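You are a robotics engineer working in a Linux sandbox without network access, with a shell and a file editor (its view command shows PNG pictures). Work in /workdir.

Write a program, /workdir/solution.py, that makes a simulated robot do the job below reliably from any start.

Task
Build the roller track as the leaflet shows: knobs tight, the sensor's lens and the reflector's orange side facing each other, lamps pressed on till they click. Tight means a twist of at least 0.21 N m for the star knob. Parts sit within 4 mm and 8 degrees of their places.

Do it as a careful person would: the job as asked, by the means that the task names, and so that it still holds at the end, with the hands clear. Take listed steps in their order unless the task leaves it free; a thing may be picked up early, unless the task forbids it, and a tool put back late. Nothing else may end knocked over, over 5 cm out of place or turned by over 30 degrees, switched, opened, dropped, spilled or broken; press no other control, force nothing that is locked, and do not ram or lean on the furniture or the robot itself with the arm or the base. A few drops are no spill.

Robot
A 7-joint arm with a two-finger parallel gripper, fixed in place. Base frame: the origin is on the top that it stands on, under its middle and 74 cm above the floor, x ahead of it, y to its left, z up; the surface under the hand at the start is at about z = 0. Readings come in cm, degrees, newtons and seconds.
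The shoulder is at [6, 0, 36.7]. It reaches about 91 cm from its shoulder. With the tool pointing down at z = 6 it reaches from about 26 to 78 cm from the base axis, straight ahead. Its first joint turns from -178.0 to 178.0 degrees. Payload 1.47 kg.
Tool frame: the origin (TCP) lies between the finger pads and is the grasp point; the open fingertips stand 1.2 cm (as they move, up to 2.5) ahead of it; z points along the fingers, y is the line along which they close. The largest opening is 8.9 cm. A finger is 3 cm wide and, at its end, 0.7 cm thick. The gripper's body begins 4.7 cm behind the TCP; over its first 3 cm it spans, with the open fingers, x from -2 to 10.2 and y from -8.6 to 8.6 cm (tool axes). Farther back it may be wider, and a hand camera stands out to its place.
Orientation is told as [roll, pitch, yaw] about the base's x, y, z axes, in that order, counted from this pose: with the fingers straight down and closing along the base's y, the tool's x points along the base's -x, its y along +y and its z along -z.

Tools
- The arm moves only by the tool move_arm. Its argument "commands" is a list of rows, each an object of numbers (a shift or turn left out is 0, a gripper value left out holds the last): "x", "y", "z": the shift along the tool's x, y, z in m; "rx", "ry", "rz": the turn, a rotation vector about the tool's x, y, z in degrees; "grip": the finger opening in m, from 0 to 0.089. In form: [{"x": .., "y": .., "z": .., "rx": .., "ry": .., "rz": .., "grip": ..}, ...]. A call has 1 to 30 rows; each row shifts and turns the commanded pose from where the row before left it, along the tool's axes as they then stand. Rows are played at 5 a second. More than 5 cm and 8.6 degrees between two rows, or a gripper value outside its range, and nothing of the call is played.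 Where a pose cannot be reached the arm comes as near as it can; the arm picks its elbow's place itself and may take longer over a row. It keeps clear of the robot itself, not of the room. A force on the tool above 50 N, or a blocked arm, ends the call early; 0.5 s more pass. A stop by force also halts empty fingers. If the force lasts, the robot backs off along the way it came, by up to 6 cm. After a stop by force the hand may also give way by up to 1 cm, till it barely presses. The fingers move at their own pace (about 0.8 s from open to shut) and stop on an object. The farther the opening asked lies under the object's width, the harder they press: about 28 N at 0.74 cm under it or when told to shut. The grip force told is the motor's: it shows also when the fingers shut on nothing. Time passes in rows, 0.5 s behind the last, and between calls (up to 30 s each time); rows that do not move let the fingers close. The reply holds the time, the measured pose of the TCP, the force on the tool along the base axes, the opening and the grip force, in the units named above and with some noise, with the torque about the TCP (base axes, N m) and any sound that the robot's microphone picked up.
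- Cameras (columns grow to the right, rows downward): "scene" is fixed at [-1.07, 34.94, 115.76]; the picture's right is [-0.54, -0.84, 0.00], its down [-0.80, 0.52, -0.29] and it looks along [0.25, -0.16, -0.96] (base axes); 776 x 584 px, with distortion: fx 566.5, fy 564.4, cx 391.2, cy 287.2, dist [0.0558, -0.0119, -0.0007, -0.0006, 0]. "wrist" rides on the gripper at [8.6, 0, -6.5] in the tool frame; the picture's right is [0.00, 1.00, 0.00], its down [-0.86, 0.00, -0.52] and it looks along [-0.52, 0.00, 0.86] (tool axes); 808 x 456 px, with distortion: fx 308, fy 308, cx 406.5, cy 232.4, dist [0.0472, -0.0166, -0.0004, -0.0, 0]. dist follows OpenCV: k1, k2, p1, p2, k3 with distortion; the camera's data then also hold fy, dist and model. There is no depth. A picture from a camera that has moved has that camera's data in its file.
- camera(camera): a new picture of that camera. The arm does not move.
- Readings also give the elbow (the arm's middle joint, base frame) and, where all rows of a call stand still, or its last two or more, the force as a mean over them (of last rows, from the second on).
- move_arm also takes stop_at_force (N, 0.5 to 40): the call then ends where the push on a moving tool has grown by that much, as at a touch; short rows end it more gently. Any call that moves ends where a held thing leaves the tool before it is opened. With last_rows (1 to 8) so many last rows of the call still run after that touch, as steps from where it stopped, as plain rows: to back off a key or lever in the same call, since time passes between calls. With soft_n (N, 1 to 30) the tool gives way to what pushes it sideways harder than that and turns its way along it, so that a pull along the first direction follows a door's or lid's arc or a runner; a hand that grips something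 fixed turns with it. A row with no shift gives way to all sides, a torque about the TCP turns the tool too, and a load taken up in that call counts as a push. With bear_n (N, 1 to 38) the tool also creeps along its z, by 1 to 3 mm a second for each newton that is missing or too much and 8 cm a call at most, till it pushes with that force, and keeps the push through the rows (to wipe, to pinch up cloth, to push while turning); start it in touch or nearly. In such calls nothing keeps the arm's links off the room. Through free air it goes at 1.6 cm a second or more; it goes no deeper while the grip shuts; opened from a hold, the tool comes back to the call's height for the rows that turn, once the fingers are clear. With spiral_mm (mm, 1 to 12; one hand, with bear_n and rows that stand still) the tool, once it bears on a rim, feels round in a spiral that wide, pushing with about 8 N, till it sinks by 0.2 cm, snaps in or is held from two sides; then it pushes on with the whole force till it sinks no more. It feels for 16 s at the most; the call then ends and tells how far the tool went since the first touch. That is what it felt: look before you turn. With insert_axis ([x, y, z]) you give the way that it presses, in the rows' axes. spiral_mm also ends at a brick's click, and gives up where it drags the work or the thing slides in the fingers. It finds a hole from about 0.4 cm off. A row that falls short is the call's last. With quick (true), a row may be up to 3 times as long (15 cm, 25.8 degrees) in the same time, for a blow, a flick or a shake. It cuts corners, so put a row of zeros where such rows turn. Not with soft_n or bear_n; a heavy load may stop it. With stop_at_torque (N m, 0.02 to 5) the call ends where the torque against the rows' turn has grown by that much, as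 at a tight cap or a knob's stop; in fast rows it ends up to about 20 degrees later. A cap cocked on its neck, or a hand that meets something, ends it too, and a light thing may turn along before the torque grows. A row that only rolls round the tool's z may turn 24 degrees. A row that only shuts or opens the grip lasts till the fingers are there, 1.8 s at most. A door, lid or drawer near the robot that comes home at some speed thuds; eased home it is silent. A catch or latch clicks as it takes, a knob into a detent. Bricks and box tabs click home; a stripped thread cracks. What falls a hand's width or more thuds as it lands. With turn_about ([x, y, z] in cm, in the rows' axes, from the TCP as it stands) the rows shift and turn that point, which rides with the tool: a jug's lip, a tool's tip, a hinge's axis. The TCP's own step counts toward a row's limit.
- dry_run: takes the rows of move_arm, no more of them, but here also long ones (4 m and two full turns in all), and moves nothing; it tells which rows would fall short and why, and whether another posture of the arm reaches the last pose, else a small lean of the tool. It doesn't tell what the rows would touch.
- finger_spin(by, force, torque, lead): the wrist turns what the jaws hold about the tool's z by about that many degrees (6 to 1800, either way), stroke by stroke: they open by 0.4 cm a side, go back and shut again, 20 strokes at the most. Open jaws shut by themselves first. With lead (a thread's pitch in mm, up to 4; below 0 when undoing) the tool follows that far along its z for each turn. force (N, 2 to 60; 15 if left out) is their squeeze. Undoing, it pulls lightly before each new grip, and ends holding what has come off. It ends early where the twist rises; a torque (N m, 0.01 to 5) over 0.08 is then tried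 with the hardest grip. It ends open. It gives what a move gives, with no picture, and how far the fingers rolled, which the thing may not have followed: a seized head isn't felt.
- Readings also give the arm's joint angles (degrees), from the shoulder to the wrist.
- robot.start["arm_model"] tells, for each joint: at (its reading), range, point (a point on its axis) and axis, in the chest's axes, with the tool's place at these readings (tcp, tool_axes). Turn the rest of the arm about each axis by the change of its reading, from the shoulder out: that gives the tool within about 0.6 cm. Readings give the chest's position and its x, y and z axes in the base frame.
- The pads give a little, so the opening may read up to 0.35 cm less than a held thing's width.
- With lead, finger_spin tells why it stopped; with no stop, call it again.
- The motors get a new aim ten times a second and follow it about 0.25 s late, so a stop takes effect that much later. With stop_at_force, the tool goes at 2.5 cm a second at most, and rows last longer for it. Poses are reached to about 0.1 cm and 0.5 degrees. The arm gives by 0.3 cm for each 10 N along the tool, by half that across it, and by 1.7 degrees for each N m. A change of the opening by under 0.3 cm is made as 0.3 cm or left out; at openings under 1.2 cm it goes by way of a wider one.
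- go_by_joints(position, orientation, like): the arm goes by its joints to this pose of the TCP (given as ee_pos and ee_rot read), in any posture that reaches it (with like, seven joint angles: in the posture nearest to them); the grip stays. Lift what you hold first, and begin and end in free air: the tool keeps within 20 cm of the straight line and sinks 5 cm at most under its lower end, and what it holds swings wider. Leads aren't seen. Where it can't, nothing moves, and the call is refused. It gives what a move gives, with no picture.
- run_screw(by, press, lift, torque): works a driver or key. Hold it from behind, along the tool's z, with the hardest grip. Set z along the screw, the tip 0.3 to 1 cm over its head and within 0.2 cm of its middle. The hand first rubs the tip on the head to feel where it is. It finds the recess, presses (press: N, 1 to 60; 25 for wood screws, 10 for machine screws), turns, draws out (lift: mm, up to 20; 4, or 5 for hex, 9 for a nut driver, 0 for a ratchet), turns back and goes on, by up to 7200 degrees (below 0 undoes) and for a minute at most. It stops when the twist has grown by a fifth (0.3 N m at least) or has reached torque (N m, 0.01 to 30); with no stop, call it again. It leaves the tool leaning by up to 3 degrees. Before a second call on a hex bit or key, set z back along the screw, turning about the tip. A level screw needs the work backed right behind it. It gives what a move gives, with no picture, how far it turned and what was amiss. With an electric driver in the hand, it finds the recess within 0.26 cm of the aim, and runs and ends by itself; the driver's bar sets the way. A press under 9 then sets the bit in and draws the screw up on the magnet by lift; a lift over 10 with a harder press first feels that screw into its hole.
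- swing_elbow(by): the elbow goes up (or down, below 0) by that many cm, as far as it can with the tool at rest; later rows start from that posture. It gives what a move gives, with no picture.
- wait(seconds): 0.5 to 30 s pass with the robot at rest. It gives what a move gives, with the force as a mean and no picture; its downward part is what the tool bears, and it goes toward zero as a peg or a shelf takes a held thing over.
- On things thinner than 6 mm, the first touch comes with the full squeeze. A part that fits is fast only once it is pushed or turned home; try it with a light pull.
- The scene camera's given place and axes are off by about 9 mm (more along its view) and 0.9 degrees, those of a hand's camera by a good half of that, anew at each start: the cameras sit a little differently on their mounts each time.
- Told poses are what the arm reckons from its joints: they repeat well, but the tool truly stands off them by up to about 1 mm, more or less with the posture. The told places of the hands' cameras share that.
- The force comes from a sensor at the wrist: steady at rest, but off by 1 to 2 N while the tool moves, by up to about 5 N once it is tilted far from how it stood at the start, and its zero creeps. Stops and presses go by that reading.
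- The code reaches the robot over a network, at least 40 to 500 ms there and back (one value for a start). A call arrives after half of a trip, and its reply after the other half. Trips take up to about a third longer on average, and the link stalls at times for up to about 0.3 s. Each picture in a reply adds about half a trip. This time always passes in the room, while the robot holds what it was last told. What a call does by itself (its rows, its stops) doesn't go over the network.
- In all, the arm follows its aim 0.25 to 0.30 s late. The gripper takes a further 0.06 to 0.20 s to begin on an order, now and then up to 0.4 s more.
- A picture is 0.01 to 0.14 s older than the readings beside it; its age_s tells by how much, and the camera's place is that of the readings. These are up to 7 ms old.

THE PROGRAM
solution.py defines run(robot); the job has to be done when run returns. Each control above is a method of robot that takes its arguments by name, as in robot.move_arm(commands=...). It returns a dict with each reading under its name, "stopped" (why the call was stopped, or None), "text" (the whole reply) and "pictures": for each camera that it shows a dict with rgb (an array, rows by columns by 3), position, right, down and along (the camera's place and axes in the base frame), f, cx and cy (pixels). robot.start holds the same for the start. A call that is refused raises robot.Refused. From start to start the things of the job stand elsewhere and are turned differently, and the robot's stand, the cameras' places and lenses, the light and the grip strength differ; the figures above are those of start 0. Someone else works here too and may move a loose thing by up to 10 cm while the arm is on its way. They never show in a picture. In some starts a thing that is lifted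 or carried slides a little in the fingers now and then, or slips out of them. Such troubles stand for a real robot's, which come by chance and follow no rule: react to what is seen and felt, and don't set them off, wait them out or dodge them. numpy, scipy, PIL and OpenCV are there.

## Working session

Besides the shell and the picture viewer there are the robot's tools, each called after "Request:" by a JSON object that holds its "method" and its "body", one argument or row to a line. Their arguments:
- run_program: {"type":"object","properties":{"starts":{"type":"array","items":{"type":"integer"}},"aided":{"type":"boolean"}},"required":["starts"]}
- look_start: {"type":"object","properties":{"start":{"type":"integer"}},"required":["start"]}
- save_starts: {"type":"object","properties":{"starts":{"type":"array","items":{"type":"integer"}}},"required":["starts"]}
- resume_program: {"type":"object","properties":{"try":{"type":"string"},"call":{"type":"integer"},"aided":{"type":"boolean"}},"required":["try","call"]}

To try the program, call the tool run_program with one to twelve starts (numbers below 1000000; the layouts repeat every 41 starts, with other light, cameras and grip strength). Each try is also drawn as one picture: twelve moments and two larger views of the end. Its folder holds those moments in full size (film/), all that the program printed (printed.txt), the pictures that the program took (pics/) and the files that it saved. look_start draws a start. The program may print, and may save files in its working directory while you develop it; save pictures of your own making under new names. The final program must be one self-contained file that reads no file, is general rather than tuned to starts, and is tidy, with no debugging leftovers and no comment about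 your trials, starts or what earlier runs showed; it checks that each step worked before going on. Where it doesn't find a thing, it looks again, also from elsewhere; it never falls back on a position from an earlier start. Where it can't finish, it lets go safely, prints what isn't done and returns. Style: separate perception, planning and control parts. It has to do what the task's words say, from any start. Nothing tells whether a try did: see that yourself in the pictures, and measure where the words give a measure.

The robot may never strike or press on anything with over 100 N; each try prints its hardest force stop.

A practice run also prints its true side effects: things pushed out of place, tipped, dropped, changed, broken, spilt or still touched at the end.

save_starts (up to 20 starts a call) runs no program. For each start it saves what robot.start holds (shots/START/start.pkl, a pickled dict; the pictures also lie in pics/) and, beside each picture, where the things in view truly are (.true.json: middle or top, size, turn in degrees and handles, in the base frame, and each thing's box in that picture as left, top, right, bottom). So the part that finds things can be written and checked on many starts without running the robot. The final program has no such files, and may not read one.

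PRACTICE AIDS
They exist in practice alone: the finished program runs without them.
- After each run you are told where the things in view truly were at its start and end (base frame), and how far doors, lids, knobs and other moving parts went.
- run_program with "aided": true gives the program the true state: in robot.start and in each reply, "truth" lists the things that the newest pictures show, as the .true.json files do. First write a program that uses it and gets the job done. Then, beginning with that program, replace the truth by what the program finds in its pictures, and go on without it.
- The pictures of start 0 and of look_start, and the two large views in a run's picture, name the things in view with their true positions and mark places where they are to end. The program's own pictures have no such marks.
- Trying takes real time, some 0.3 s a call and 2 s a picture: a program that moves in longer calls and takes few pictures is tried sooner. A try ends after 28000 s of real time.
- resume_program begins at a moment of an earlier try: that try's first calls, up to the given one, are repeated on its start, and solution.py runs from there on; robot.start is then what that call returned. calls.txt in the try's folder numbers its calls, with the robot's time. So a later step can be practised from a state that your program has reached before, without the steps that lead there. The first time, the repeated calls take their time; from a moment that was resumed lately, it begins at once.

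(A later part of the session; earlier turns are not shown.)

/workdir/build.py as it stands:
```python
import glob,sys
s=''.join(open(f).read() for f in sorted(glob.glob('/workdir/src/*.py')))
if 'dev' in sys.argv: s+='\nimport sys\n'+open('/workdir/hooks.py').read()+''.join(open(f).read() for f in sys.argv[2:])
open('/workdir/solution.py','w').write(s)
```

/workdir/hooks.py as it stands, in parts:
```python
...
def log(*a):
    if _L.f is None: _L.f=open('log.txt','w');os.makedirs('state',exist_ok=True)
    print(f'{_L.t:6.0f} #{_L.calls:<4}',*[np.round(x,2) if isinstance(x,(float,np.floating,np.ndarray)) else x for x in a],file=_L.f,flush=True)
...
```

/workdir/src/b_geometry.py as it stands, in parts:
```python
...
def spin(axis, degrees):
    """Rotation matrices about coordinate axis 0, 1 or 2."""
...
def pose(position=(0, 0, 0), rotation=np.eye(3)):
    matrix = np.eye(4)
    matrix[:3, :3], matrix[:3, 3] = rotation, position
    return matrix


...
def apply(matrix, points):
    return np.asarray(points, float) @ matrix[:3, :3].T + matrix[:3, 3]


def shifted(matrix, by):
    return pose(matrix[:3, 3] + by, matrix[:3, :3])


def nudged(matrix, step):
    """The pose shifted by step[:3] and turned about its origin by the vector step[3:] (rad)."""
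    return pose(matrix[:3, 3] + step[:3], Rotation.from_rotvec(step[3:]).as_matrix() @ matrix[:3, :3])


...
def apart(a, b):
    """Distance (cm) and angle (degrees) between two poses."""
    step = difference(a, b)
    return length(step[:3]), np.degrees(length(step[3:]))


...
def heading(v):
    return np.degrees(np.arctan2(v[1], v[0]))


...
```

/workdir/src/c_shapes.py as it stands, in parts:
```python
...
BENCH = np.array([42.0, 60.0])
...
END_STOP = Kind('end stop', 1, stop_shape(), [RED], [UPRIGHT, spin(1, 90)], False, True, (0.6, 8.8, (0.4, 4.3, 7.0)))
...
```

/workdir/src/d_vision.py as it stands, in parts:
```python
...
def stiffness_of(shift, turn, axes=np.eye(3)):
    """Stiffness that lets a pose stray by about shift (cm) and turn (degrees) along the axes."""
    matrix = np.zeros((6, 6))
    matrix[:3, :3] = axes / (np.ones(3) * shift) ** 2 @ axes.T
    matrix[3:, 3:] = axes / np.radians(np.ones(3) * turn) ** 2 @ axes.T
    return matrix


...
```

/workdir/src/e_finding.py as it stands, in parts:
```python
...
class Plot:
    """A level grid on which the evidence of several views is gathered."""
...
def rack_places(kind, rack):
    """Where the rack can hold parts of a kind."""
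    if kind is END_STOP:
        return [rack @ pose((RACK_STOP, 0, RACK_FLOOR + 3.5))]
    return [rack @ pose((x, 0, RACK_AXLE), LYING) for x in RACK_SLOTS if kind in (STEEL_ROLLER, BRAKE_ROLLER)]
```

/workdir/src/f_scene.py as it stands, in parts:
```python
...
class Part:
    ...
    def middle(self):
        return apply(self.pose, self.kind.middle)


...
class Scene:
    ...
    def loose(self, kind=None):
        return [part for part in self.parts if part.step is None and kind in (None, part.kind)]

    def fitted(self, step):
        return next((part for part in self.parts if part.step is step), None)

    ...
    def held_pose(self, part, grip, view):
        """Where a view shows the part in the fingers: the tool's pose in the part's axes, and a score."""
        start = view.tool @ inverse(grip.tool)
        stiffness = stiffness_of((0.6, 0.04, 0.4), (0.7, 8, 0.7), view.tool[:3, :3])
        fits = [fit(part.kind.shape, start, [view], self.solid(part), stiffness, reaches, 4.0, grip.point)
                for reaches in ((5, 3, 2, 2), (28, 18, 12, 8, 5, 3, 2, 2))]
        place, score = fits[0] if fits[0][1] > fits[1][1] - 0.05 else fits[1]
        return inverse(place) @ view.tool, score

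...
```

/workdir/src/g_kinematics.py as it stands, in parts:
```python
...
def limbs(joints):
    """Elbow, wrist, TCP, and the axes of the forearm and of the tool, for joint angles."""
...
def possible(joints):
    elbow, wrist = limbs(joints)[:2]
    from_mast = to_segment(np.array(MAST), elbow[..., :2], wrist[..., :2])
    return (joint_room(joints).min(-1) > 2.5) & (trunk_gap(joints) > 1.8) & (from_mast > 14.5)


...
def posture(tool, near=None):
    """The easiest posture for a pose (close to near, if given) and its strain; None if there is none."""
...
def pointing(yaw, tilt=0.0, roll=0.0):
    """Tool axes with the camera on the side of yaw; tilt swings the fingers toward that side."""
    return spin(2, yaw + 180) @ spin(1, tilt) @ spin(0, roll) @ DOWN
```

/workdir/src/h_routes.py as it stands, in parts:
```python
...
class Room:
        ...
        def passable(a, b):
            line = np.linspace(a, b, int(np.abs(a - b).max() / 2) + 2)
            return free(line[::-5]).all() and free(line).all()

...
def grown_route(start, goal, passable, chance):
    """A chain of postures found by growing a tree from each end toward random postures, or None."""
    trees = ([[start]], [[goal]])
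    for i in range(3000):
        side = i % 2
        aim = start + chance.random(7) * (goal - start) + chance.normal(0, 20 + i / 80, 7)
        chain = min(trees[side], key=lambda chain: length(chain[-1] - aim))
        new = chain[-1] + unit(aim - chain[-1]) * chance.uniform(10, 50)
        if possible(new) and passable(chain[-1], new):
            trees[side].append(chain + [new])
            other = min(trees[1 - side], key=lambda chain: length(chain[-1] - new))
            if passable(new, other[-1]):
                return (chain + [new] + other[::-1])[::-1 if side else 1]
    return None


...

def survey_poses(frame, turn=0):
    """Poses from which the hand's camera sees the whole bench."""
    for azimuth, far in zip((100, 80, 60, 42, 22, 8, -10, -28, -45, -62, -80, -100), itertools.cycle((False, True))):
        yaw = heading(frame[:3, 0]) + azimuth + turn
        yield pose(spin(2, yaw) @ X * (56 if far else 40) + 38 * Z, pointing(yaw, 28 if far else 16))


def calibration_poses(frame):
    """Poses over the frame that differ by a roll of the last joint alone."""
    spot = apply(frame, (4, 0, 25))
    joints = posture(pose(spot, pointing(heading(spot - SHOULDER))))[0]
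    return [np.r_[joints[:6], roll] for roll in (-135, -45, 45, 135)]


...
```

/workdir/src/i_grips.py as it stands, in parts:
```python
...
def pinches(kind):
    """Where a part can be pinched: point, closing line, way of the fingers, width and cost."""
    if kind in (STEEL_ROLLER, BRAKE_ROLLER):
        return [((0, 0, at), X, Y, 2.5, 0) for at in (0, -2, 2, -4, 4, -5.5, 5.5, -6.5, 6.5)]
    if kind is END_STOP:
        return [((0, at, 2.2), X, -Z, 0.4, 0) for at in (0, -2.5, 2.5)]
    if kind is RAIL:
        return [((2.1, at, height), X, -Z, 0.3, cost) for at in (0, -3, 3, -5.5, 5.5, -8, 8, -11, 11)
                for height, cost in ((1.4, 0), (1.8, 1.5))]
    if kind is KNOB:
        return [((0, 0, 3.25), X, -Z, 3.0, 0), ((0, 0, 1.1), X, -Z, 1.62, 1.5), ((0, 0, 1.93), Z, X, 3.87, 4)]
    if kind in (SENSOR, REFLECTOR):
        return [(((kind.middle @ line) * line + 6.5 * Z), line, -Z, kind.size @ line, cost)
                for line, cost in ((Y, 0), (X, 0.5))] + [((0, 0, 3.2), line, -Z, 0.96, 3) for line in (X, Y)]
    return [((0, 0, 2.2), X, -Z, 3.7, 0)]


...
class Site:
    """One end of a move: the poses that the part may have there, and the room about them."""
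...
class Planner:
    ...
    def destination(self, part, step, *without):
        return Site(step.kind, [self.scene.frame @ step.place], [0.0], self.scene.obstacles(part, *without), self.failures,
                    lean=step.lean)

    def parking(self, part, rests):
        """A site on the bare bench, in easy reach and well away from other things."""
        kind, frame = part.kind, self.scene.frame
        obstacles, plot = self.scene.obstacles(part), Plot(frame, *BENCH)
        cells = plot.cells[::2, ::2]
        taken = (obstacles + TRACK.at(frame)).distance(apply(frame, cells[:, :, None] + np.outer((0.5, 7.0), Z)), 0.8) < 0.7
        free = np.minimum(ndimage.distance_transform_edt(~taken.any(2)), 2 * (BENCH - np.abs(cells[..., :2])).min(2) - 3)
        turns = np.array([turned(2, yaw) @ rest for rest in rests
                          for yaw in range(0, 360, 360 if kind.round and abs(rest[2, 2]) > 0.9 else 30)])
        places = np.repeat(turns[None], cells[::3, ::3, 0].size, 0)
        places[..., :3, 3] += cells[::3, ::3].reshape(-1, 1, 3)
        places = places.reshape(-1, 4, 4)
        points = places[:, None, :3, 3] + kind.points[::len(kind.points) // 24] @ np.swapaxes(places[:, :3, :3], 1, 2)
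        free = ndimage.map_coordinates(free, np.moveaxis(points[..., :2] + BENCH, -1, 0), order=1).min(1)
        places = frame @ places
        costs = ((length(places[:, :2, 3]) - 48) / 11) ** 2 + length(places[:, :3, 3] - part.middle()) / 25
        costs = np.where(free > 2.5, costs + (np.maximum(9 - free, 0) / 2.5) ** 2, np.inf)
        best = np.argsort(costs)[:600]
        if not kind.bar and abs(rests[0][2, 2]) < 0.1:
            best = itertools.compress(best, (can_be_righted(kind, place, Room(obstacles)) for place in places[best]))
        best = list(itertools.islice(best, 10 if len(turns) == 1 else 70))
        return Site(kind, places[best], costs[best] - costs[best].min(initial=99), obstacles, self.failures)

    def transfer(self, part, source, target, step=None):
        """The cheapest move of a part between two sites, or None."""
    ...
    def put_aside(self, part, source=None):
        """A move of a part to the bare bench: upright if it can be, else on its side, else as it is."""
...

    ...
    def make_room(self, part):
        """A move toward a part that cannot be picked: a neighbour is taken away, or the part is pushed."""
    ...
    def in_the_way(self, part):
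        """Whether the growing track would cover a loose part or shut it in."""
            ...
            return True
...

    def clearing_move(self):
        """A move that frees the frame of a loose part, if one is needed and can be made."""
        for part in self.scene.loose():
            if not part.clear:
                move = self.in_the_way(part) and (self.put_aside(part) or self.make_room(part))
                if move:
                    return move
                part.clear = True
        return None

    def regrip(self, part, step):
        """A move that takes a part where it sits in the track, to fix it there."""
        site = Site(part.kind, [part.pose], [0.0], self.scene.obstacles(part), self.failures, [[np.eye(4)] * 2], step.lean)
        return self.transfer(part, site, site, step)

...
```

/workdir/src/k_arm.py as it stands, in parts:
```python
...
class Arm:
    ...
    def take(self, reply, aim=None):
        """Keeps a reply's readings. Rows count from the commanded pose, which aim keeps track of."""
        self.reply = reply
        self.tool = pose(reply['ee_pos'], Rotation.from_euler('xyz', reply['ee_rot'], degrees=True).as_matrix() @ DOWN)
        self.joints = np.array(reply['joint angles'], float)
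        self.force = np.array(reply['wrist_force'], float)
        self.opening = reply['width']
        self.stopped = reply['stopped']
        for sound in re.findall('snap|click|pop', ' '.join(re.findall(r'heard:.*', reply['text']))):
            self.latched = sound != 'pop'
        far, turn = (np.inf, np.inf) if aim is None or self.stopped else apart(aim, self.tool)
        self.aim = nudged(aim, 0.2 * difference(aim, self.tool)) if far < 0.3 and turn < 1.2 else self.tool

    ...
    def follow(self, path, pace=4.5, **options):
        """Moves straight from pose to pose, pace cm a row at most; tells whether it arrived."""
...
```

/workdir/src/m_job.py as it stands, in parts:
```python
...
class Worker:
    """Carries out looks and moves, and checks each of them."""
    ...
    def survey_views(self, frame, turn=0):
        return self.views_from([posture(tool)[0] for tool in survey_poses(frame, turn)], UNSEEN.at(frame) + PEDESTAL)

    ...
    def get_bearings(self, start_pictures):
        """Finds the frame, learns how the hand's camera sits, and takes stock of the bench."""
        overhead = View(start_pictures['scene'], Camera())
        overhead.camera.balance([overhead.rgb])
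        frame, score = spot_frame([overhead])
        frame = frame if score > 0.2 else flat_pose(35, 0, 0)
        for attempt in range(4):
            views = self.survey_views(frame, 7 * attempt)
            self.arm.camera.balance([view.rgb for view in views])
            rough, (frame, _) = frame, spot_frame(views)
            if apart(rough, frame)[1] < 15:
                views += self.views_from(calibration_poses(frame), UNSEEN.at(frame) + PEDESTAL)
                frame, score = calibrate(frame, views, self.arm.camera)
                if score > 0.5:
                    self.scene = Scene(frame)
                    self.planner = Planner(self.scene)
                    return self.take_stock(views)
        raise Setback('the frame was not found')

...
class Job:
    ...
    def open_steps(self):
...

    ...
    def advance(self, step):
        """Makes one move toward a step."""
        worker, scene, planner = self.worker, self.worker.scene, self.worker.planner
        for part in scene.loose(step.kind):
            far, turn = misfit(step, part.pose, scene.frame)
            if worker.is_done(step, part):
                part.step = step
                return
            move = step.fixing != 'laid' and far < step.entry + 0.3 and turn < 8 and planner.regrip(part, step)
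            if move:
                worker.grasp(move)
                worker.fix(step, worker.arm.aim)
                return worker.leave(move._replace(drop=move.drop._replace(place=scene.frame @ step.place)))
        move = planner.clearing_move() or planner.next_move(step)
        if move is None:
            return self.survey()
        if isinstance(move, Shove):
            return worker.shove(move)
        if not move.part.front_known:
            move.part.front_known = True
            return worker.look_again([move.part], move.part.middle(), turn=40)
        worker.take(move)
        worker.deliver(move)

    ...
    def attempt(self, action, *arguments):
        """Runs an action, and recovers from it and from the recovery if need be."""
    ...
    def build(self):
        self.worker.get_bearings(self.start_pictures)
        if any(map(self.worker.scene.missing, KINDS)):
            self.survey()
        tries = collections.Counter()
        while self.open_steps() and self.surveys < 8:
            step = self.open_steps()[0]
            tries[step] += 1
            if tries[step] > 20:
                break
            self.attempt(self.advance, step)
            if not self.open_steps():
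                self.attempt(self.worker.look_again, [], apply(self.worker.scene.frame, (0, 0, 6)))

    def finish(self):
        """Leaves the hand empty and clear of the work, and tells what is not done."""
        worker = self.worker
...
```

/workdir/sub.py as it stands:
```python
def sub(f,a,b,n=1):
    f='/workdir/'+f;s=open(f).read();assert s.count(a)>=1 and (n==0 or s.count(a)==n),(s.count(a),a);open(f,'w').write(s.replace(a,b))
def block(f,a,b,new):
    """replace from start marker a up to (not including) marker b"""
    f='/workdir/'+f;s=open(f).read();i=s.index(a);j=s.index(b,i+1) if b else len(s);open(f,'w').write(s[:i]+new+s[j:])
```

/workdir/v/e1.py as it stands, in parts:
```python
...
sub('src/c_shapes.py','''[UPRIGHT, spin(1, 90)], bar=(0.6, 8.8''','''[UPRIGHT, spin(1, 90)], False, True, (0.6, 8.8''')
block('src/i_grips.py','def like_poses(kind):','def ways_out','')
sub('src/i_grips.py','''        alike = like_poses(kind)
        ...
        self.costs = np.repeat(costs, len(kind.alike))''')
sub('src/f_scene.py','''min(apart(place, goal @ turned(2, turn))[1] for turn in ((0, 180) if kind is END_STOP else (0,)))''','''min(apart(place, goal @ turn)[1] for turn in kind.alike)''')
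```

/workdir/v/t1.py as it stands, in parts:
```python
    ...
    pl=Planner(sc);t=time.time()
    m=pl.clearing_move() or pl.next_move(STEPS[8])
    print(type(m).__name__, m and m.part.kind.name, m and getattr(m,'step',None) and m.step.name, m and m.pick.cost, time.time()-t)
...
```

```bash
cd /workdir && cat > v/e2.py <<'E'
from sub import *
block('src/h_routes.py','def survey_poses(frame','def calibration_poses','''def survey_postures(frame, turn=0):
    """Postures from which the hand's camera sees the whole bench; toward the mast the hand stays back and looks round."""
    found = []
    for azimuth, far in zip((100, 80, 60, 42, 22, 8, -10, -28, -45, -62, -80, -100), itertools.cycle((False, True))):
        yaw = heading(frame[:3, 0]) + azimuth + turn
        tools = (pose(spin(2, yaw - back) @ X * (56 if far else 40) + 38 * Z, pointing(yaw, 28 if far else 16))
                 for back in range(0, 70, 5))
        found += itertools.islice((joints for joints, effort in map(posture, tools) if effort < 1.3), 1)
    return found


''')
sub('src/h_routes.py','def calibration_poses','def calibration_postures')
sub('src/h_routes.py','"""Poses over the frame that differ','"""Postures over the frame that differ')
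sub('src/m_job.py','calibration_poses','calibration_postures',2)
sub('src/m_job.py','[posture(tool)[0] for tool in survey_poses(frame, turn)]','survey_postures(frame, turn)')
sub('src/h_routes.py','''        if possible(new) and passable(chain[-1], new):''','''        tcp = limbs(new)[2]
        if possible(new) and tcp[2] < 60 and tcp[0] > -25 and passable(chain[-1], new):''')
sub('src/k_arm.py','nudged(aim, 0.2 * difference','nudged(aim, 0.4 * difference')
sub('src/i_grips.py','''[((0, at, 2.2), X, -Z, 0.4, 0) for at in (0, -2.5, 2.5)]''','''[((0, at, height), X, -Z, 0.4, cost) for at in (0, -2.5, 2.5) for height, cost in ((0.5, 0), (2.2, 1))]''')
sub('src/f_scene.py','''        stiffness = stiffness_of((0.6, 0.04, 0.4), (0.7, 8, 0.7), view.tool[:3, :3])
''','''        swing = 0.4 if part.kind is END_STOP else 8
        stiffness = stiffness_of((0.6, 0.04, 0.4), (0.7, swing, 0.7), view.tool[:3, :3])
''')
sub('src/f_scene.py','''        """Where a view shows the part in the fingers: the tool's pose in the part's axes, and a score."""''','''        """Where a view shows the part in the fingers: the tool's pose in the part's axes, and a score.

        The end stop is seen edge on, which tells little of how it has swung.
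        """''')
sub('src/i_grips.py','''        """A site on the bare bench, in easy reach and well away from other things."""
        kind, frame = part.kind, self.scene.frame
        obstacles, plot = self.scene.obstacles(part), Plot(frame, *BENCH)
''','''        """A site on the bare bench, in easy reach and well away from other things; the end stop has its rack."""
        kind, frame = part.kind, self.scene.frame
        obstacles, plot = self.scene.obstacles(part), Plot(frame, *BENCH)
        if kind is END_STOP:
            return Site(kind, rack_places(kind, self.scene.rack), [0.0], obstacles, self.failures)
''')
block('src/i_grips.py','    def clearing_move(self):','    def regrip','''    def clearing_move(self, step):
        """A move that frees the frame of a loose part, if one is needed and can be made; at best it does the step."""
        for part in self.scene.loose():
            if not part.clear and self.in_the_way(part):
                source = self.source(part)
                fitting = part.kind is step.kind and self.transfer(part, source, self.destination(part, step), step)
                move = fitting or self.put_aside(part, source) or self.make_room(part)
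                if move:
                    return move
            part.clear = True
        return None

''')
sub('src/m_job.py','planner.clearing_move()','planner.clearing_move(step)')
sub('src/m_job.py','''            if not self.open_steps():
                self.attempt(self.worker.look_again, [], apply(self.worker.scene.frame, (0, 0, 6)))
''','''            if not self.open_steps():
                self.attempt(self.worker.look_again, [], apply(self.worker.scene.frame, (0, 0, 6)))
            elif step.kind is END_STOP and self.worker.scene.fitted(step):
                self.attempt(self.worker.look_again, [], self.worker.scene.fitted(step).middle())
''')
E
./py v/e2.py; sed -i 's/clearing_move()/clearing_move(STEPS[8])/' v/t1.py; grep -n "clearing_move\|survey_poses\|calibration_poses" v/*.py probes/*.py hooks.py | grep -v "v/e[0-9]"; ./py v/t1.py; cat probes/shove.py | head -30; cat v/plan.py
```

```text
v/dbg4.py:9:    Q=[posture(t)[0] for t in survey_poses(sc.frame,turn)];print(turn,[None if q is None else q.round()[:3].tolist() for q in Q])
v/plan.py:27:            try: m=pl.clearing_move() or pl.next_move(st)
v/t1.py:12:    m=pl.clearing_move(STEPS[8]) or pl.next_move(STEPS[8])
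5 ['end stop']
end stop [  0.32 -18.57   6.56] 0.7357434499218918 [[-0.   -0.93  0.37]
 [-1.   -0.   -0.01]
 [ 0.01 -0.37 -0.93]]
4.699169635772705
Move end stop end stop 0.8134998192382321 0.4779210090637207
end stop [  0.38 -18.53   6.55] 0.5512487714914341 [[ 0.   -0.93 -0.37]
 [ 1.   -0.    0.01]
 [-0.01 -0.37  0.93]]
8.088700294494629

def run(robot):
    np.set_printoptions(precision=2,suppress=True,linewidth=250)
    log('start')
    job=Job(Proxy(robot))
    try:
        w=job.worker
        w.get_bearings(job.start_pictures)
        if any(map(w.scene.missing, KINDS)): job.survey()
        dumpstate('advance')
        sc,pl=w.scene,w.planner
        bad=[p for p in sc.loose() if not pl.source(p,*sc.loose()).any_station()]
        log('bad',[(p.kind.name,loc(p.middle())) for p in bad])
        for p in bad[:1]:
            kind,spot=p.kind,p.middle()
            for k in range(4):
                p=min(sc.loose(kind),key=lambda q:length(q.middle()-spot));dumpstate('advance')
                m=pl.put_aside(p)
                if m:
                    job.attempt(lambda:(w.take(m),w.deliver(m)));break
                m=pl.shove(p)
                if not m: log('no shove');break
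                spot=apply(m.place,kind.middle)
                job.attempt(w.shove,m)
    except Exception: log(_tb.format_exc());raise
from dev import *
def lean(T): return int(round(angle_between(T[:3,2],-Z)))
def cost(m): return m.grip.cost+m.pick.cost+m.drop.cost
def show(m,t):
    if not isinstance(m,Move): return f'SHOVE({m.part.kind.name[:4]} {t:.0f}s)'
    return f"{m.part.kind.name[:4]}{'>'+m.step.name[-1] if m.step else '_park'}[{lean(m.pick.tool)},{lean(m.drop.tool)} c{cost(m):.0f}{' side' if len(m.pick.loaded)>2 else ''}{' flip' if abs(m.pick.loaded_joints[4]-m.drop.loaded_joints[4])>110 else ''}{'' if t<6 else ' %.0fs'%t}]"
import signal
def _to(*a): raise TimeoutError
signal.signal(signal.SIGALRM,_to)
if __name__=='__main__':
  for n in sys.argv[1:]:
    sc=loadscene(n);pl=Planner(sc);t0=time.time();out=[];q=np.array([92.6,-41.9,-60.5,118.0,-35.7,86.4,-137.9]);moves=0
    def do(m,t):
        global q,moves
        s=show(m,time.time()-t);moves+=1
        if not isinstance(m,Move): out.append(s);m.part.pose=m.place;m.part.clear=False;return
        if Room(sc.obstacles()).route(q,m.pick.empty_joints,m.pick.opening) is None: s+='!NOROUTE1'
        if Room(sc.obstacles(m.part)).route(m.pick.loaded_joints,m.drop.loaded_joints,m.grip.width,apply(inverse(m.grip.tool),m.part.kind.points[::3])) is None: s+='!NOROUTE2';savescene(sc,f'{n}_nr');print(n,m.step and STEPS.index(m.step),m.pick.loaded_joints.round(),m.drop.loaded_joints.round(),m.pick.tool[:3,3],m.drop.tool[:3,3]);pickle.dump((m.pick.loaded_joints,m.drop.loaded_joints,m.grip.width,apply(inverse(m.grip.tool),m.part.kind.points[::3]),sc.obstacles(m.part).fields()),open(f'v/nr{n}.pkl','wb'))
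        if os.environ.get('V'): print('   ',s,m.part.middle(),m.drop.place[:3,3],m.drop.place[:3,2],m.grip.width)
        q=m.drop.empty_joints;m.part.pose=m.drop.place;m.part.step=m.step;m.part.clear=True
        if (not m.step and m.part.kind is not KNOB) or cost(m)>(8 if m.step else 14) or '!' in s or 's]' in s: out.append(s)
    stop=False
    for st in STEPS:
        if stop: break
        for k in range(7):
            t=time.time();signal.alarm(120)
            try: m=pl.clearing_move() or pl.next_move(st)
            except TimeoutError: m=None;stop=True
            signal.alarm(0)
            if not m: savescene(sc,f'{n}_{STEPS.index(st)}');out.append(f'**NONE {st.name} {STEPS.index(st)} {time.time()-t:.0f}s');break
            if k==1 and st.kind is not KNOB: savescene(sc,f'{n}_{STEPS.index(st)}')
            signal.alarm(20)
            try: do(m,t)
            except TimeoutError: out.append('SLOWROUTE '+show(m,0));stop=True;break
            signal.alarm(0)
            if sc.fitted(st): break
        else: out.append(f'**LOOP {st.name}')
    print(n,' '.join(out),f'{moves} moves {time.time()-t0:.0f}s',flush=True)
```

```bash
cd /workdir && cat > v/e3.py <<'E'
from sub import *
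sub('src/i_grips.py','''            return Site(kind, rack_places(kind, self.scene.rack), [0.0], obstacles, self.failures)
''','''            slot, = rack_places(kind, self.scene.rack)
            return Site(kind, [slot], [0.0 if apart(slot, part.pose)[0] > 1 else np.inf], obstacles, self.failures)
''')
sub('v/plan.py','clearing_move()','clearing_move(st)')
E
./py v/e3.py; cat > probes/fault.py <<'E'

_START=int(os.getcwd().rsplit('start',1)[1]) if 'start' in os.getcwd() else -1
_lu=Worker.line_up
def _line_up(s,move):
    tool=_lu(s,move)
    if move.step and move.step.kind is END_STOP and not getattr(s,'_f',0) and _START in (2,7,-1):
        s._f=1;by=s.scene.frame[:3,0]*(0.5 if _START==2 else -0.5);log('  FAULT injected',by)
        tool=shifted(tool,by);s.arm.follow([shifted(s.arm.aim,by)],0.6)
    return tool
Worker.line_up=_line_up
E
cat v/all.sh; time bash v/all.sh v/plan.py 2 5 7 8
```

```text
cd /workdir; S=$1; shift; L=${@:-$(seq 0 29)}; A=""; B=""; i=0; for n in $L; do if [ $((i%2)) = 0 ]; then A="$A $n"; else B="$B $n"; fi; i=$((i+1)); done
./py $S $A > v/o1 2>&1 & ./py $S $B > v/o2 2>&1; wait; cat v/o1 v/o2
2 stee>4[2,2 c4 6s] star_park[31,60 c14] 26 moves 28s
7 star_park[40,0 c15] stee>1[2,2 c4 6s] star_park[50,40 c14] 25 moves 17s
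5 sens_park[0,0 c1] stee>5[2,2 c4 6s] 25 moves 24s
8 stee>1[2,2 c4 6s] guid>l[12,12 c10] gree_park[40,50 c9] red _park[40,50 c9] 25 moves 16s
real	0m45.363s
user	1m24.761s
sys	0m0.174s
```

```bash
cd /workdir && python3 build.py dev probes/fault.py && ./py -c "import solution"
```

```text
(no output)
```

Request:
{"method": "run_program", "body": {
  "starts": [2,7,19,22],
  "aided": true
}}

```text
start 2: the program ran to its end; ended at 2724 s after 1055 calls; force stops 0; side effects: none; picture: runs/032_start2/film.png
truly, at the start (base frame, cm): steel roller middle [10.1, 43.0, 1.2], turned 178.0 degrees; steel roller middle [25.9, 43.1, 2.4], turned 3.0 degrees; steel roller middle [34.3, 43.5, 2.4], turned 3.0 degrees; steel roller middle [38.5, 43.8, 2.4], turned 3.0 degrees; steel roller middle [46.9, 44.2, 2.4], turned 3.0 degrees; steel roller middle [51.1, 44.4, 2.4], turned 3.0 degrees; brake roller middle [30.1, 43.3, 2.4], turned 3.0 degrees; brake roller middle [42.7, 44.0, 2.4], turned 3.0 degrees; end stop middle [54.5, 44.6, 4.3], turned 3.0 degrees; guide rail middle [36.6, -17.2, 1.2], turned -1.0 degrees; guide rail middle [35.5, -22.9, 1.2], turned 0.0 degrees; parcel sensor middle [16.0, -35.3, 4.0], turned -98.0 degrees; reflector middle [28.2, -31.3, 5.2], turned 87.0 degrees; star knob middle [44.5, -44.5, 1.5], turned 151.0 degrees; star knob middle [35.6, -42.5, 1.5], turned 128.0 degrees; star knob middle [47.2, -3.6, 1.5], turned -7.0 degrees
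truly, at the end (base frame, cm): steel roller middle [32.5, 3.9, 5.3], turned 90.0 degrees; steel roller middle [32.4, 22.2, 5.3], turned -90.0 degrees; steel roller middle [32.6, 26.9, 5.3], turned -90.0 degrees; steel roller middle [32.6, 17.7, 5.3], turned -90.0 degrees; steel roller middle [32.6, 13.0, 5.3], turned 90.0 degrees; steel roller middle [32.5, 8.4, 5.3], turned -90.0 degrees; brake roller middle [32.6, -0.7, 5.3], turned -90.0 degrees; brake roller middle [32.6, -5.3, 5.3], turned -90.0 degrees; end stop middle [32.3, -9.6, 6.5], turned -90.0 degrees; guide rail middle [42.0, 10.8, 7.4], turned 90.0 degrees; guide rail middle [23.1, 10.8, 7.4], turned -90.0 degrees; parcel sensor middle [19.9, 5.0, 8.2], turned 90.0 degrees; reflector middle [45.1, 5.1, 8.2], turned -90.0 degrees; star knob middle [22.5, -2.8, 8.4], turned 139.0 degrees; star knob middle [42.5, -2.8, 8.4], turned -155.0 degrees; star knob middle [22.5, 24.2, 8.4], turned -142.0 degrees
Looking again: the steel roller did not get to its place.
Looking again: the steel roller was left where the hand was.
Looking again: the steel roller did not get to its place.
Looking again: the steel roller was left where the hand was.
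Looking again: the reflector is not where it was.
The roller track is built.

start 7: the program ran to its end; ended at 1931 s after 663 calls; force stops 0; side effects: none; picture: runs/032_start7/film.png
truly, at the start (base frame, cm): steel roller middle [20.1, 41.3, 2.4], turned 2.0 degrees; steel roller middle [9.9, 41.6, 1.2], turned 33.0 degrees; steel roller middle [32.7, 41.6, 2.4], turned 2.0 degrees; steel roller middle [36.9, 41.8, 2.4], turned 2.0 degrees; steel roller middle [60.7, 46.2, 1.2], turned -17.0 degrees; steel roller middle [49.5, 42.1, 2.4], turned 2.0 degrees; brake roller middle [28.5, 41.5, 2.4], turned 2.0 degrees; brake roller middle [41.1, 41.9, 2.4], turned 2.0 degrees; end stop middle [52.9, 42.2, 4.3], turned 2.0 degrees; guide rail middle [38.9, -17.6, 1.2], turned 0.0 degrees; guide rail middle [35.5, -22.9, 1.2], turned 0.0 degrees; parcel sensor middle [17.9, -27.8, 4.0], turned 84.0 degrees; reflector middle [45.1, -43.7, 4.0], turned -95.0 degrees; star knob middle [27.0, -42.5, 1.5], turned 9.0 degrees; star knob middle [29.5, -3.3, 1.5], turned 2.0 degrees; star knob middle [13.6, -29.0, 1.5], turned -85.0 degrees
truly, at the end (base frame, cm): steel roller middle [32.7, 17.6, 5.3], turned -90.0 degrees; steel roller middle [32.6, 8.5, 5.3], turned -90.0 degrees; steel roller middle [32.5, 26.9, 5.3], turned -90.0 degrees; steel roller middle [32.6, 22.3, 5.3], turned -90.0 degrees; steel roller middle [32.6, 3.8, 5.3], turned -90.0 degrees; steel roller middle [32.6, 13.1, 5.3], turned -90.0 degrees; brake roller middle [32.6, -0.7, 5.3], turned -90.0 degrees; brake roller middle [32.6, -5.4, 5.3], turned -90.0 degrees; end stop middle [32.7, -9.6, 6.5], turned -90.0 degrees; guide rail middle [42.0, 10.7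, 7.4], turned 90.0 degrees; guide rail middle [23.1, 10.7, 7.4], turned -90.0 degrees; parcel sensor middle [20.0, 5.1, 8.2], turned 90.0 degrees; reflector middle [45.1, 5.1, 8.2], turned -90.0 degrees; star knob middle [42.5, -2.8, 8.4], turned -18.0 degrees; star knob middle [22.5, 24.2, 8.4], turned -20.0 degrees; star knob middle [22.5, -2.8, 8.4], turned -20.0 degrees
Looking again: the fingers did not close on the steel roller.
The roller track is built.

start 19: the program ran to its end; ended at 1736 s after 742 calls; force stops 0; side effects: none; picture: runs/032_start19/film.png
truly, at the start (base frame, cm): steel roller middle [19.0, 43.5, 2.4], turned 0.0 degrees; steel roller middle [9.8, 45.7, 1.2], turned -147.0 degrees; steel roller middle [10.8, 27.9, 1.2], turned -90.0 degrees; steel roller middle [32.1, 17.0, 1.2], turned 54.0 degrees; steel roller middle [44.2, 43.5, 2.4], turned 0.0 degrees; steel roller middle [48.4, 43.5, 2.4], turned 0.0 degrees; brake roller middle [27.4, 43.5, 2.4], turned 0.0 degrees; brake roller middle [55.0, 45.8, 1.2], turned -6.0 degrees; end stop middle [51.8, 43.5, 4.3], turned 0.0 degrees; guide rail middle [36.9, -16.9, 1.2], turned 2.0 degrees; guide rail middle [35.5, -22.9, 1.2], turned 0.0 degrees; parcel sensor middle [27.0, -42.1, 1.0], turned -98.0 degrees; reflector middle [20.5, -40.3, 4.0], turned -166.0 degrees; star knob middle [45.2, -33.7, 2.7], turned 45.0 degrees; star knob middle [39.1, -34.1, 2.7], turned -139.0 degrees; star knob middle [52.8, -40.2, 1.5], turned -1.0 degrees
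truly, at the end (base frame, cm): steel roller middle [32.5, 13.0, 5.3], turned -90.0 degrees; steel roller middle [32.4, 3.9, 5.3], turned 90.0 degrees; steel roller middle [32.4, 22.2, 5.3], turned -90.0 degrees; steel roller middle [32.4, 26.9, 5.3], turned 90.0 degrees; steel roller middle [32.4, 17.6, 5.3], turned -90.0 degrees; steel roller middle [32.4, 8.4, 5.3], turned -90.0 degrees; brake roller middle [32.4, -0.8, 5.3], turned -90.0 degrees; brake roller middle [55.0, 45.8, 1.2], turned -6.0 degrees; end stop middle [51.8, 43.5, 4.3], turned 0.0 degrees; guide rail middle [36.9, -16.9, 1.2], turned 2.0 degrees; guide rail middle [35.5, -22.9, 1.2], turned 0.0 degrees; parcel sensor middle [27.0, -42.1, 1.0], turned -98.0 degrees; reflector middle [20.5, -40.3, 4.0], turned -166.0 degrees; star knob middle [45.2, -33.7, 2.7], turned 45.0 degrees; star knob middle [13.6, -39.2, 1.5], turned -72.0 degrees; star knob middle [39.1, -34.1, 2.7], turned -139.0 degrees
Looking again: the fingers did not get to the steel roller.
Looking again: the fingers did not get to the steel roller.
Looking again: the fingers did not get to the steel roller.
Looking again: the fingers did not get to the steel roller.
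Looking again: the fingers did not get to the steel roller.
Looking again: the fingers did not get to the steel roller.
Not done: roller 8, end stop, far guide rail, near guide rail, star knob 1, star knob 2, star knob 3, star knob 4, reflector, sensor, green lamp, red lamp.

start 22: the program ran to its end; ended at 2276 s after 922 calls; force stops 0; side effects: none; picture: runs/032_start22/film.png
truly, at the start (base frame, cm): steel roller middle [12.1, 37.4, 1.7], turned 98.0 degrees; steel roller middle [23.6, 39.3, 2.4], turned 5.0 degrees; steel roller middle [32.0, 40.1, 2.4], turned 5.0 degrees; steel roller middle [36.1, 40.5, 2.4], turned 5.0 degrees; steel roller middle [59.3, 41.5, 1.2], turned 2.0 degrees; steel roller middle [48.7, 41.7, 2.4], turned 5.0 degrees; brake roller middle [27.8, 39.7, 2.4], turned 5.0 degrees; brake roller middle [40.3, 40.9, 2.4], turned 5.0 degrees; end stop middle [52.1, 42.0, 4.3], turned 5.0 degrees; guide rail middle [38.0, -21.2, 1.2], turned -2.0 degrees; guide rail middle [35.5, -27.9, 1.2], turned 0.0 degrees; reflector middle [49.7, -31.9, 4.0], turned 12.0 degrees; star knob middle [43.1, -37.3, 2.7], turned 159.0 degrees; star knob middle [52.2, -42.0, 1.3], turned 26.0 degrees; star knob middle [48.1, -6.7, 1.5], turned -129.0 degrees; star knob middle [29.9, -6.4, 1.5], turned -17.0 degrees
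truly, at the end (base frame, cm): steel roller middle [32.4, 8.1, 5.3], turned 90.0 degrees; steel roller middle [32.5, 17.3, 5.3], turned -90.0 degrees; steel roller middle [32.5, 21.8, 5.3], turned -90.0 degrees; steel roller middle [32.6, 12.6, 5.3], turned 90.0 degrees; steel roller middle [32.6, -1.2, 5.3], turned -90.0 degrees; steel roller middle [32.5, 3.4, 5.3], turned -90.0 degrees; brake roller middle [32.5, -5.8, 5.3], turned -90.0 degrees; brake roller middle [32.6, -10.3, 5.3], turned -90.0 degrees; end stop middle [32.6, -14.5, 6.5], turned -90.0 degrees; guide rail middle [42.0, 5.7, 7.4], turned 90.0 degrees; guide rail middle [22.9, 5.7, 7.4], turned -90.0 degrees; parcel sensor middle [19.9, 0.1, 8.2], turned 90.0 degrees; reflector middle [45.0, 0.1, 8.2], turned -90.0 degrees; star knob middle [42.5, -7.8, 8.4], turned -166.0 degrees; star knob middle [22.5, -7.8, 8.4], turned 31.0 degrees; star knob middle [42.5, 19.2, 8.4], turned -140.0 degrees
Looking again: the fingers did not close on the star knob.
Looking again: the steel roller is not where it was.
Looking again: the guide rail is not where it was.
Looking again: the sensor is not where it was.
The roller track is built.
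```

```bash
cd /workdir; cat v/lg.sh; W=200 bash v/lg.sh 032_start19 "ADVANCE roller 1" | cut -c1-200 | grep -v "ADVANCE\|grasped\|lowered" | head -70
```

```text
# usage: lg.sh run_start [from-pattern] ; compact log
f=/workdir/runs/$1/log.txt
awk -v p="${2:-start}" '$0~p{f=1} f' $f | grep -v "held score\|  frame \|stop_at_force': 7" | sed 's/stopped in row/row/; s/the force on the tool changed by as much as was asked; the commanded[a-z ]*//' | cut -c1-${W:-200}
   109 #63    MOVE steel roller at [-0.5  8.   1.3] -> roller 1 lean 2,2 cost 0.3,0.4,0.1 op 4.3,4.3 ways 2
   117 #67     refit approach steel roller score 0.66 moved [0.04 0.25] err [-0.13 -0.05  0.04]
   146 #81     refit leave steel roller score 0.84 moved [0.04 0.29] err [-0.02 -0.05  0.  ]
   146 #81    MOVE steel roller at [-21.7  18.9   1.3] -> roller 2 lean 2,2 cost 0.3,0.9,0.5 op 3.2,3.2 ways 2
   150 #84     refit approach steel roller score 0.55 moved [0.06 0.3 ] err [-0.07 -0.01  0.05]
   154 #85   SETBACK the fingers did not get to the steel roller [('steel roller', array([-21.7,  18.9,   1.3]))]
   157 #86    look_again ['steel roller'] [-21.68  18.9    1.25]
   180 #101    search 5 views cpu 0.41 [('steel roller', [-21.7, 18.9, 1.2], -0.0, 0.76)]  []
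   180 #101   MOVE steel roller at [-21.7  18.9   1.2] -> roller 2 lean 2,2 cost 0.3,1.2,0.5 op 3.2,3.2 ways 2
   187 #105    refit approach steel roller score 0.63 moved [0.08 0.31] err [-0.02  0.01  0.04]
   192 #106  SETBACK the fingers did not get to the steel roller [('steel roller', array([-21.6,  18.9,   1.2]))]
   195 #107   look_again ['steel roller'] [-21.64  18.92   1.24]
   215 #121    search 5 views cpu 0.37 [('steel roller', [-21.7, 18.9, 1.2], -0.0, 0.77)]  []
   215 #121   MOVE steel roller at [-21.7  18.9   1.2] -> roller 2 lean 2,2 cost 0.8,0.8,0.4 op 3.2,3.2 ways 2
   222 #125    refit approach steel roller score 0.6 moved [0.02 0.27] err [-0.09 -0.03  0.05]
   226 #126  SETBACK the fingers did not get to the steel roller [('steel roller', array([-21.7,  18.9,   1.2]))]
   229 #127   look_again ['steel roller'] [-21.71  18.88   1.25]
   252 #142    search 5 views cpu 0.43 [('steel roller', [-21.7, 18.9, 1.2], -0.0, 0.77)]  []
   252 #142   MOVE steel roller at [-21.7  18.9   1.2] -> roller 2 lean 2,2 cost 0.8,0.9,0.6 op 3.2,3.2 ways 2
   260 #146    refit approach steel roller score 0.49 moved [0.04 0.35] err [-0.08 -0.01  0.04]
   264 #147  SETBACK the fingers did not get to the steel roller [('steel roller', array([-21.7,  18.9,   1.2]))]
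   267 #148   look_again ['steel roller'] [-21.69  18.9    1.24]
   289 #163    search 5 views cpu 0.41 [('steel roller', [-21.7, 18.9, 1.2], -0.0, 0.76)]  []
   289 #163   MOVE steel roller at [-21.7  18.9   1.2] -> roller 2 lean 2,2 cost 0.8,1.2,0.4 op 3.2,3.2 ways 2
   297 #167    refit approach steel roller score 0.62 moved [0.09 0.31] err [-0.02  0.03  0.04]
   301 #168  SETBACK the fingers did not get to the steel roller [('steel roller', array([-21.6,  18.9,   1.2]))]
   304 #169   look_again ['steel roller'] [-21.63  18.94   1.25]
   324 #183    search 5 views cpu 0.44 [('steel roller', [-21.7, 18.9, 1.2], -0.0, 0.77)]  []
   324 #183   MOVE steel roller at [-21.7  18.9   1.2] -> roller 2 lean 2,2 cost 0.8,1.2,0.6 op 3.2,3.2 ways 2
   332 #187    refit approach steel roller score 0.66 moved [0.07 0.29] err [-0.02 -0.01  0.04]
   336 #188  SETBACK the fingers did not get to the steel roller [('steel roller', array([-21.6,  18.9,   1.2]))]
   340 #189   look_again ['steel roller'] [-21.63  18.9    1.24]
   360 #203    search 5 views cpu 0.42 [('steel roller', [-21.7, 18.9, 1.2], -0.0, 0.77)]  []
   360 #203   MOVE steel roller at [-21.7  18.9   1.2] -> roller 2 lean 2,2 cost 2.3,0.8,0.4 op 3.2,3.2 ways 2
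   367 #207    refit approach steel roller score 0.68 moved [0.04 0.09] err [-0.09 -0.06  0.04]
   397 #222    refit leave steel roller score 0.66 moved [0.09 0.12] err [-0.05  0.01 -0.  ]
   397 #222   MOVE steel roller at [11.7 34.5  2.4] -> roller 3 lean 10,2 cost 0.3,1.0,0.6 op 3.2,3.2 ways 2
   402 #225    refit approach steel roller score 0.55 moved [0.1  0.23] err [-0.06 -0.03 -0.01]
   433 #240    refit leave steel roller score 0.74 moved [0.1  0.07] err [-0.01 -0.02 -0.  ]
   433 #240   MOVE steel roller at [-13.5  34.5   2.4] -> roller 4 lean 2,2 cost 0.3,0.1,0.7 op 4.3,3.2 ways 2
   437 #243    refit approach steel roller score 0.7 moved [0.09 0.3 ] err [-0.06 -0.03 -0.01]
   468 #258    refit leave steel roller score 0.75 moved [0.09 0.09] err [-0.1  -0.01 -0.  ]
   468 #258   MOVE steel roller at [15.9 34.5  2.4] -> roller 5 lean 18,2 cost 3.0,1.7,0.6 op 3.7,3.7 ways 2
   478 #262    refit approach steel roller score 0.69 moved [0.08 0.03] err [-0.04 -0.01 -0.  ]
   512 #278    refit leave steel roller score 0.79 moved [0.14 0.21] err [-0.08 -0.   -0.  ]
   512 #278   MOVE steel roller at [-22.7  36.7   1.3] -> roller 6 lean 2,2 cost 0.3,0.2,0.9 op 4.3,3.2 ways 2
   518 #282    refit approach steel roller score 0.57 moved [0.08 0.26] err [-0.03 -0.06  0.04]
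   553 #299    refit leave steel roller score 0.72 moved [0.12 0.1 ] err [-0.08 -0.05 -0.  ]
   553 #299   MOVE brake roller at [-5.1 34.5  2.4] -> roller 7 lean 2,2 cost 0.3,0.1,0.9 op 4.3,3.2 ways 2
   558 #303    refit approach brake roller score 0.82 moved [0.14 0.24] err [ 0.03 -0.01 -0.01]
   591 #320    refit leave brake roller score 0.87 moved [0.15 0.14] err [-0.09  0.03 -0.01]
   591 #320   planned True cpu 16.95
   591 #320   MOVE SHOVE brake roller at [22.5 36.7  1.3] by [-0.1  3.   0. ] lean 20 cost 3.1
   617 #325    refit approach brake roller score 0.79 moved [0.03 0.12] err [-0.1   0.    0.05]
   631 #328   look_again ['brake roller'] [22.42 39.75  1.25]
   649 #341    search 5 views cpu 0.98 [('brake roller', [22.5, 36.7, 1.3], 0.0, 0.78)]  []
   649 #341   planned True cpu 15.8
   649 #341   MOVE SHOVE brake roller at [22.5 36.7  1.3] by [-0.1  3.   0. ] lean 20 cost 3.1
   673 #346    refit approach brake roller score 0.79 moved [0.06 0.1 ] err [-0.06 -0.01  0.05]
   687 #349   look_again ['brake roller'] [22.46 39.74  1.25]
   704 #362    search 5 views cpu 1.08 [('brake roller', [22.5, 36.7, 1.3], 0.0, 0.78)]  []
   704 #362   planned True cpu 16.11
   704 #362   MOVE SHOVE brake roller at [22.5 36.7  1.3] by [-0.1  3.   0. ] lean 20 cost 3.1
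   730 #367    refit approach brake roller score 0.78 moved [0.04 0.08] err [-0.09 -0.01  0.05]
   744 #370   look_again ['brake roller'] [22.43 39.74  1.25]
   762 #383    search 5 views cpu 0.88 [('brake roller', [22.5, 36.7, 1.3], 0.0, 0.77)]  []
   762 #383   planned True cpu 16.74
   762 #383   MOVE SHOVE brake roller at [22.5 36.7  1.3] by [-0.1  3.   0. ] lean 20 cost 3.1
   788 #388    refit approach brake roller score 0.79 moved [0.02 0.39] err [-0.1  -0.04  0.04]
   801 #391   look_again ['brake roller'] [22.41 39.7   1.23]
```

```bash
cd /workdir && grep -n -A12 "FAULT" runs/032_start2/log.txt | cut -c1-230; grep -n -A10 "FAULT" runs/032_start7/log.txt | cut -c1-230; grep -B8 -A14 "SETBACK the steel roller did not get" runs/032_start2/log.txt | cut -c1-230 | head -70
```

```text
133:   462 #249    FAULT injected [0.5 0.  0. ]
134-   465 #251        move_arm {'stop_at_force': 7} [  0.5  -18.42  11.09] w 0.4 F [0.3, -1.2, -1.2] stopped in row 9: the force on the tool changed by as much as was asked; the commanded pos [] [] 
135-   465 #251    lowered, above 3.17
136-   474 #252        move_arm {'bear_n': 10, 'spiral_mm': 4} [  0.45 -18.59   7.81] w 0.4 F [-3.3, 1.3, 19.1] None [] [] ool's z of: [260.0, -210.0] the tool went since the first touch: [-0.17, -0.13, -3.05] chest position: [-0.
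137-   480 #255    refit leave end stop score 0.88 moved [0.02 0.23] err [-0.52  0.04  0.01]
138-   480 #255   look_again [] [ -0.02 -18.52   6.5 ]
139-   504 #274    DISPLACED ['roller 2', 'roller 3', 'roller 4', 'end stop']
140-   504 #274    search 5 views cpu 6.71 [('steel roller', [0.1, 13.7, 4.9], 0.01, 0.67), ('steel roller', [0.2, 4.3, 5.0], -0.04, 0.67), ('steel roller', [-0.0, 7.6, 1.2], 0.0, 0.78)] MISSING ['end stop']
141-   504 #274    search 5 views cpu 8.54 [('end stop', [0.4, -18.5, 6.7], 0.93, 0.73)]  []
142-   504 #274  ADVANCE roller 2
143-   504 #274   MOVE steel roller at [ 0.1 13.7  4.9] -> roller 2 lean 18,2 cost 0.3,2.5,0.5 op 3.2,3.2 ways 2
144-   530 #278    refit approach steel roller score 0.69 moved [0.45 0.5 ] err [-0.17  0.1  -0.4 ]
145-   536 #280    grasped w 2.48
142:   529 #274    FAULT injected [-0.5 -0.  -0. ]
143-   534 #276        move_arm {'stop_at_force': 7} [ -0.33 -18.52   9.5 ] w 0.41 F [-0.7, 0.4, 0.5] stopped in row 20: the force on the tool changed by as much as was asked; the commanded po [] [] 
144-   534 #276    lowered, above 1.5
145-   538 #277        move_arm {'bear_n': 10, 'spiral_mm': 4} [ -0.35 -18.54   8.44] w 0.41 F [0.4, -0.1, 0.2] stopped in row 2: it sank and bears again, or is held from two sides; the commanded pose i [] [] ion: [0.0, -0.01, 36.
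146-   542 #279    held score 0.56 shift [-0.01 -0.01  0.05] turn [-0.16 -0.01 -0.24] err [-0.27  0.02 -0.14]
147-   542 #279    frame [-0.02  0.08 -0.  ] [ 0.   -0.    0.02]
148-   545 #281    held score 0.58 shift [ 0.02 -0.    0.04] turn [-0.02 -0.    0.03] err [-0.17  0.01 -0.25]
149-   545 #281    frame [ 0.03  0.06 -0.  ] [ 0.   -0.01  0.  ]
150-   547 #283    held score 0.6 shift [ 0.   -0.    0.03] turn [-0.   -0.    0.02] err [-0.26 -0.04 -0.27]
151-   547 #283    frame [-0.    0.06  0.  ] [ 0.    0.   -0.01]
152-   553 #285        move_arm {'stop_at_force': 7} [  0.02 -18.48   9.84] w 0.41 F [0.0, 0.7, -1.5] stopped in row 19: the force on the tool changed by as much as was asked; the commanded po [] [] 
   574 #293   MOVE steel roller at [0.2 4.3 5. ] -> roller 3 lean 3,2 cost 0.0,0.3,0.6 op 3.7,3.2 ways 2
   578 #296    refit approach steel roller score 0.65 moved [0.31 1.96] err [-0.02  0.1  -0.27]
   583 #298    grasped w 2.43
   590 #301    held score 0.8 shift [-0.14  0.03 -0.44] turn [ 0.   -2.78 -0.04] err [-0.13  0.02  0.1 ]
   590 #301    frame [-0.03  0.01  0.01] [ 0.01 -0.02  0.04]
   592 #303    held score 0.71 shift [ 0.03 -0.    0.02] turn [-0.01  0.63  0.  ] err [-0.09 -0.05  0.07]
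   592 #303    frame [-0.06 -0.06  0.02] [ 0.   -0.01  0.01]
   595 #304        move_arm {'stop_at_force': 10} [0.04 8.63 8.45] w 2.43 F [0.1, 0.1, -1.5] stopped in row 7: the force on the tool changed by as much as was asked; the commanded pos [] [] 
   595 #304  SETBACK the steel roller did not get to its place []
   598 #305   set_down
   604 #306        move_arm {'stop_at_force': 7} [-0.    8.65  8.44] w 2.43 F [0.2, -0.3, -1.5] stopped in row 26: the force on the tool changed by as much as was asked; the commanded po [] [] 
   609 #308  SETBACK the steel roller was left where the hand was [('steel roller', array([-0.1,  8.6,  7.9]))]
   609 #308   look_again ['steel roller'] [-0.12  8.64  7.86]
   629 #323    search 5 views cpu 0.56 [('steel roller', [0.0, 8.6, 5.2], 0.01, 0.7)]  []
   629 #323  ADVANCE roller 3
   629 #323  ADVANCE roller 4
   629 #323   MOVE end stop at [  0.4 -18.5   6.7] -> [22. 35.  4.] lean 10,12 cost 0.0,0.8,0.5 op 2.2,2.2 ways 2
   652 #327    refit approach end stop score 0.86 moved [0.04 0.07] err [-0.01  0.03  0.16]
   658 #329    grasped w 0.4
   681 #340    held score 0.69 shift [-0.04  0.    0.1 ] turn [-0.   -0.06 -0.02] err [-0.04 -0.09  0.06]
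   683 #342    held score 0.68 shift [-0.  0. -0.] turn [-0.03 -0.05 -0.  ] err [-0.03 -0.06 -0.  ]
   686 #344    held score 0.69 shift [-0.01 -0.   -0.03] turn [-0.04 -0.02  0.02] err [-0.05 -0.06  0.1 ]
   690 #346        move_arm {'stop_at_force': 7} [21.98 35.67  5.86] w 0.4 F [0.7, -0.2, 0.6] stopped in row 9: the force on the tool changed by as much as was asked; the commanded pos [] [] 
--
  1219 #585    grasped w 2.43
  1225 #588    held score 0.68 shift [-0.03  0.03 -0.38] turn [ 0.   -1.69 -0.06] err [-0.03  0.03  0.07]
  1225 #588    frame [-0.03  0.    0.02] [ 0.01 -0.03  0.02]
  1228 #590    held score 0.7 shift [-0.02  0.    0.03] turn [ 0.01  0.1  -0.01] err [0.   0.   0.09]
  1228 #590    frame [-0.03 -0.01  0.02] [ 0.02 -0.03  0.02]
  1230 #592    held score 0.72 shift [-0.05  0.   -0.03] turn [ 0.   -0.49  0.04] err [-0.09  0.    0.1 ]
  1230 #592    frame [-0.05 -0.07  0.03] [-0.01 -0.    0.02]
  1232 #593        move_arm {'stop_at_force': 10} [2.08 8.86 8.48] w 2.43 F [0.2, -0.2, 0.9] stopped in row 1: the force on the tool changed by as much as was asked; the commanded pos [] [] 
  1232 #593  SETBACK the steel roller did not get to its place []
  1235 #594   set_down
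  1241 #595        move_arm {'stop_at_force': 7} [2.04 8.67 8.47] w 2.43 F [0.3, 0.0, 2.0] stopped in row 27: the force on the tool changed by as much as was asked; the commanded po [] [] 
  1246 #597  SETBACK the steel roller was left where the hand was [('steel roller', array([-0.1,  8.6,  7.9]))]
  1246 #597   look_again ['steel roller'] [-0.06  8.62  7.92]
  1266 #612    search 5 views cpu 0.59 [('steel roller', [0.0, 8.7, 7.7], 0.01, 0.75)]  []
  1266 #612  ADVANCE roller 3
  1266 #612   MOVE steel roller at [0.  8.7 7.7] -> [-24.  42.   1.] lean 2,0 cost 0.3,0.3,0.0 op 4.3,4.3 ways 2
  1294 #616    refit approach steel roller score 0.66 moved [0.04 0.1 ] err [-0.06  0.04 -0.06]
  1300 #618    grasped w 2.48
  1307 #622    held score 0.76 shift [-0.1   0.03 -0.06] turn [-0.   -0.28  0.  ] err [ 0.06 -0.1   0.04]
  1310 #624    held score 0.71 shift [ 0.01  0.   -0.01] turn [ 0.    0.07 -0.  ] err [-0.05 -0.11  0.04]
  1313 #626    held score 0.66 shift [ 0.05 -0.01 -0.1 ] turn [-0.    0.64 -0.04] err [-0.03 -0.03  0.06]
  1316 #628        move_arm {'stop_at_force': 7} [-23.98  42.11   2.95] w 2.48 F [0.7, 0.2, 0.9] stopped in row 9: the force on the tool changed by as much as was asked; the commanded pos [] [] 
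  1316 #628    lowered, above 0.12
```

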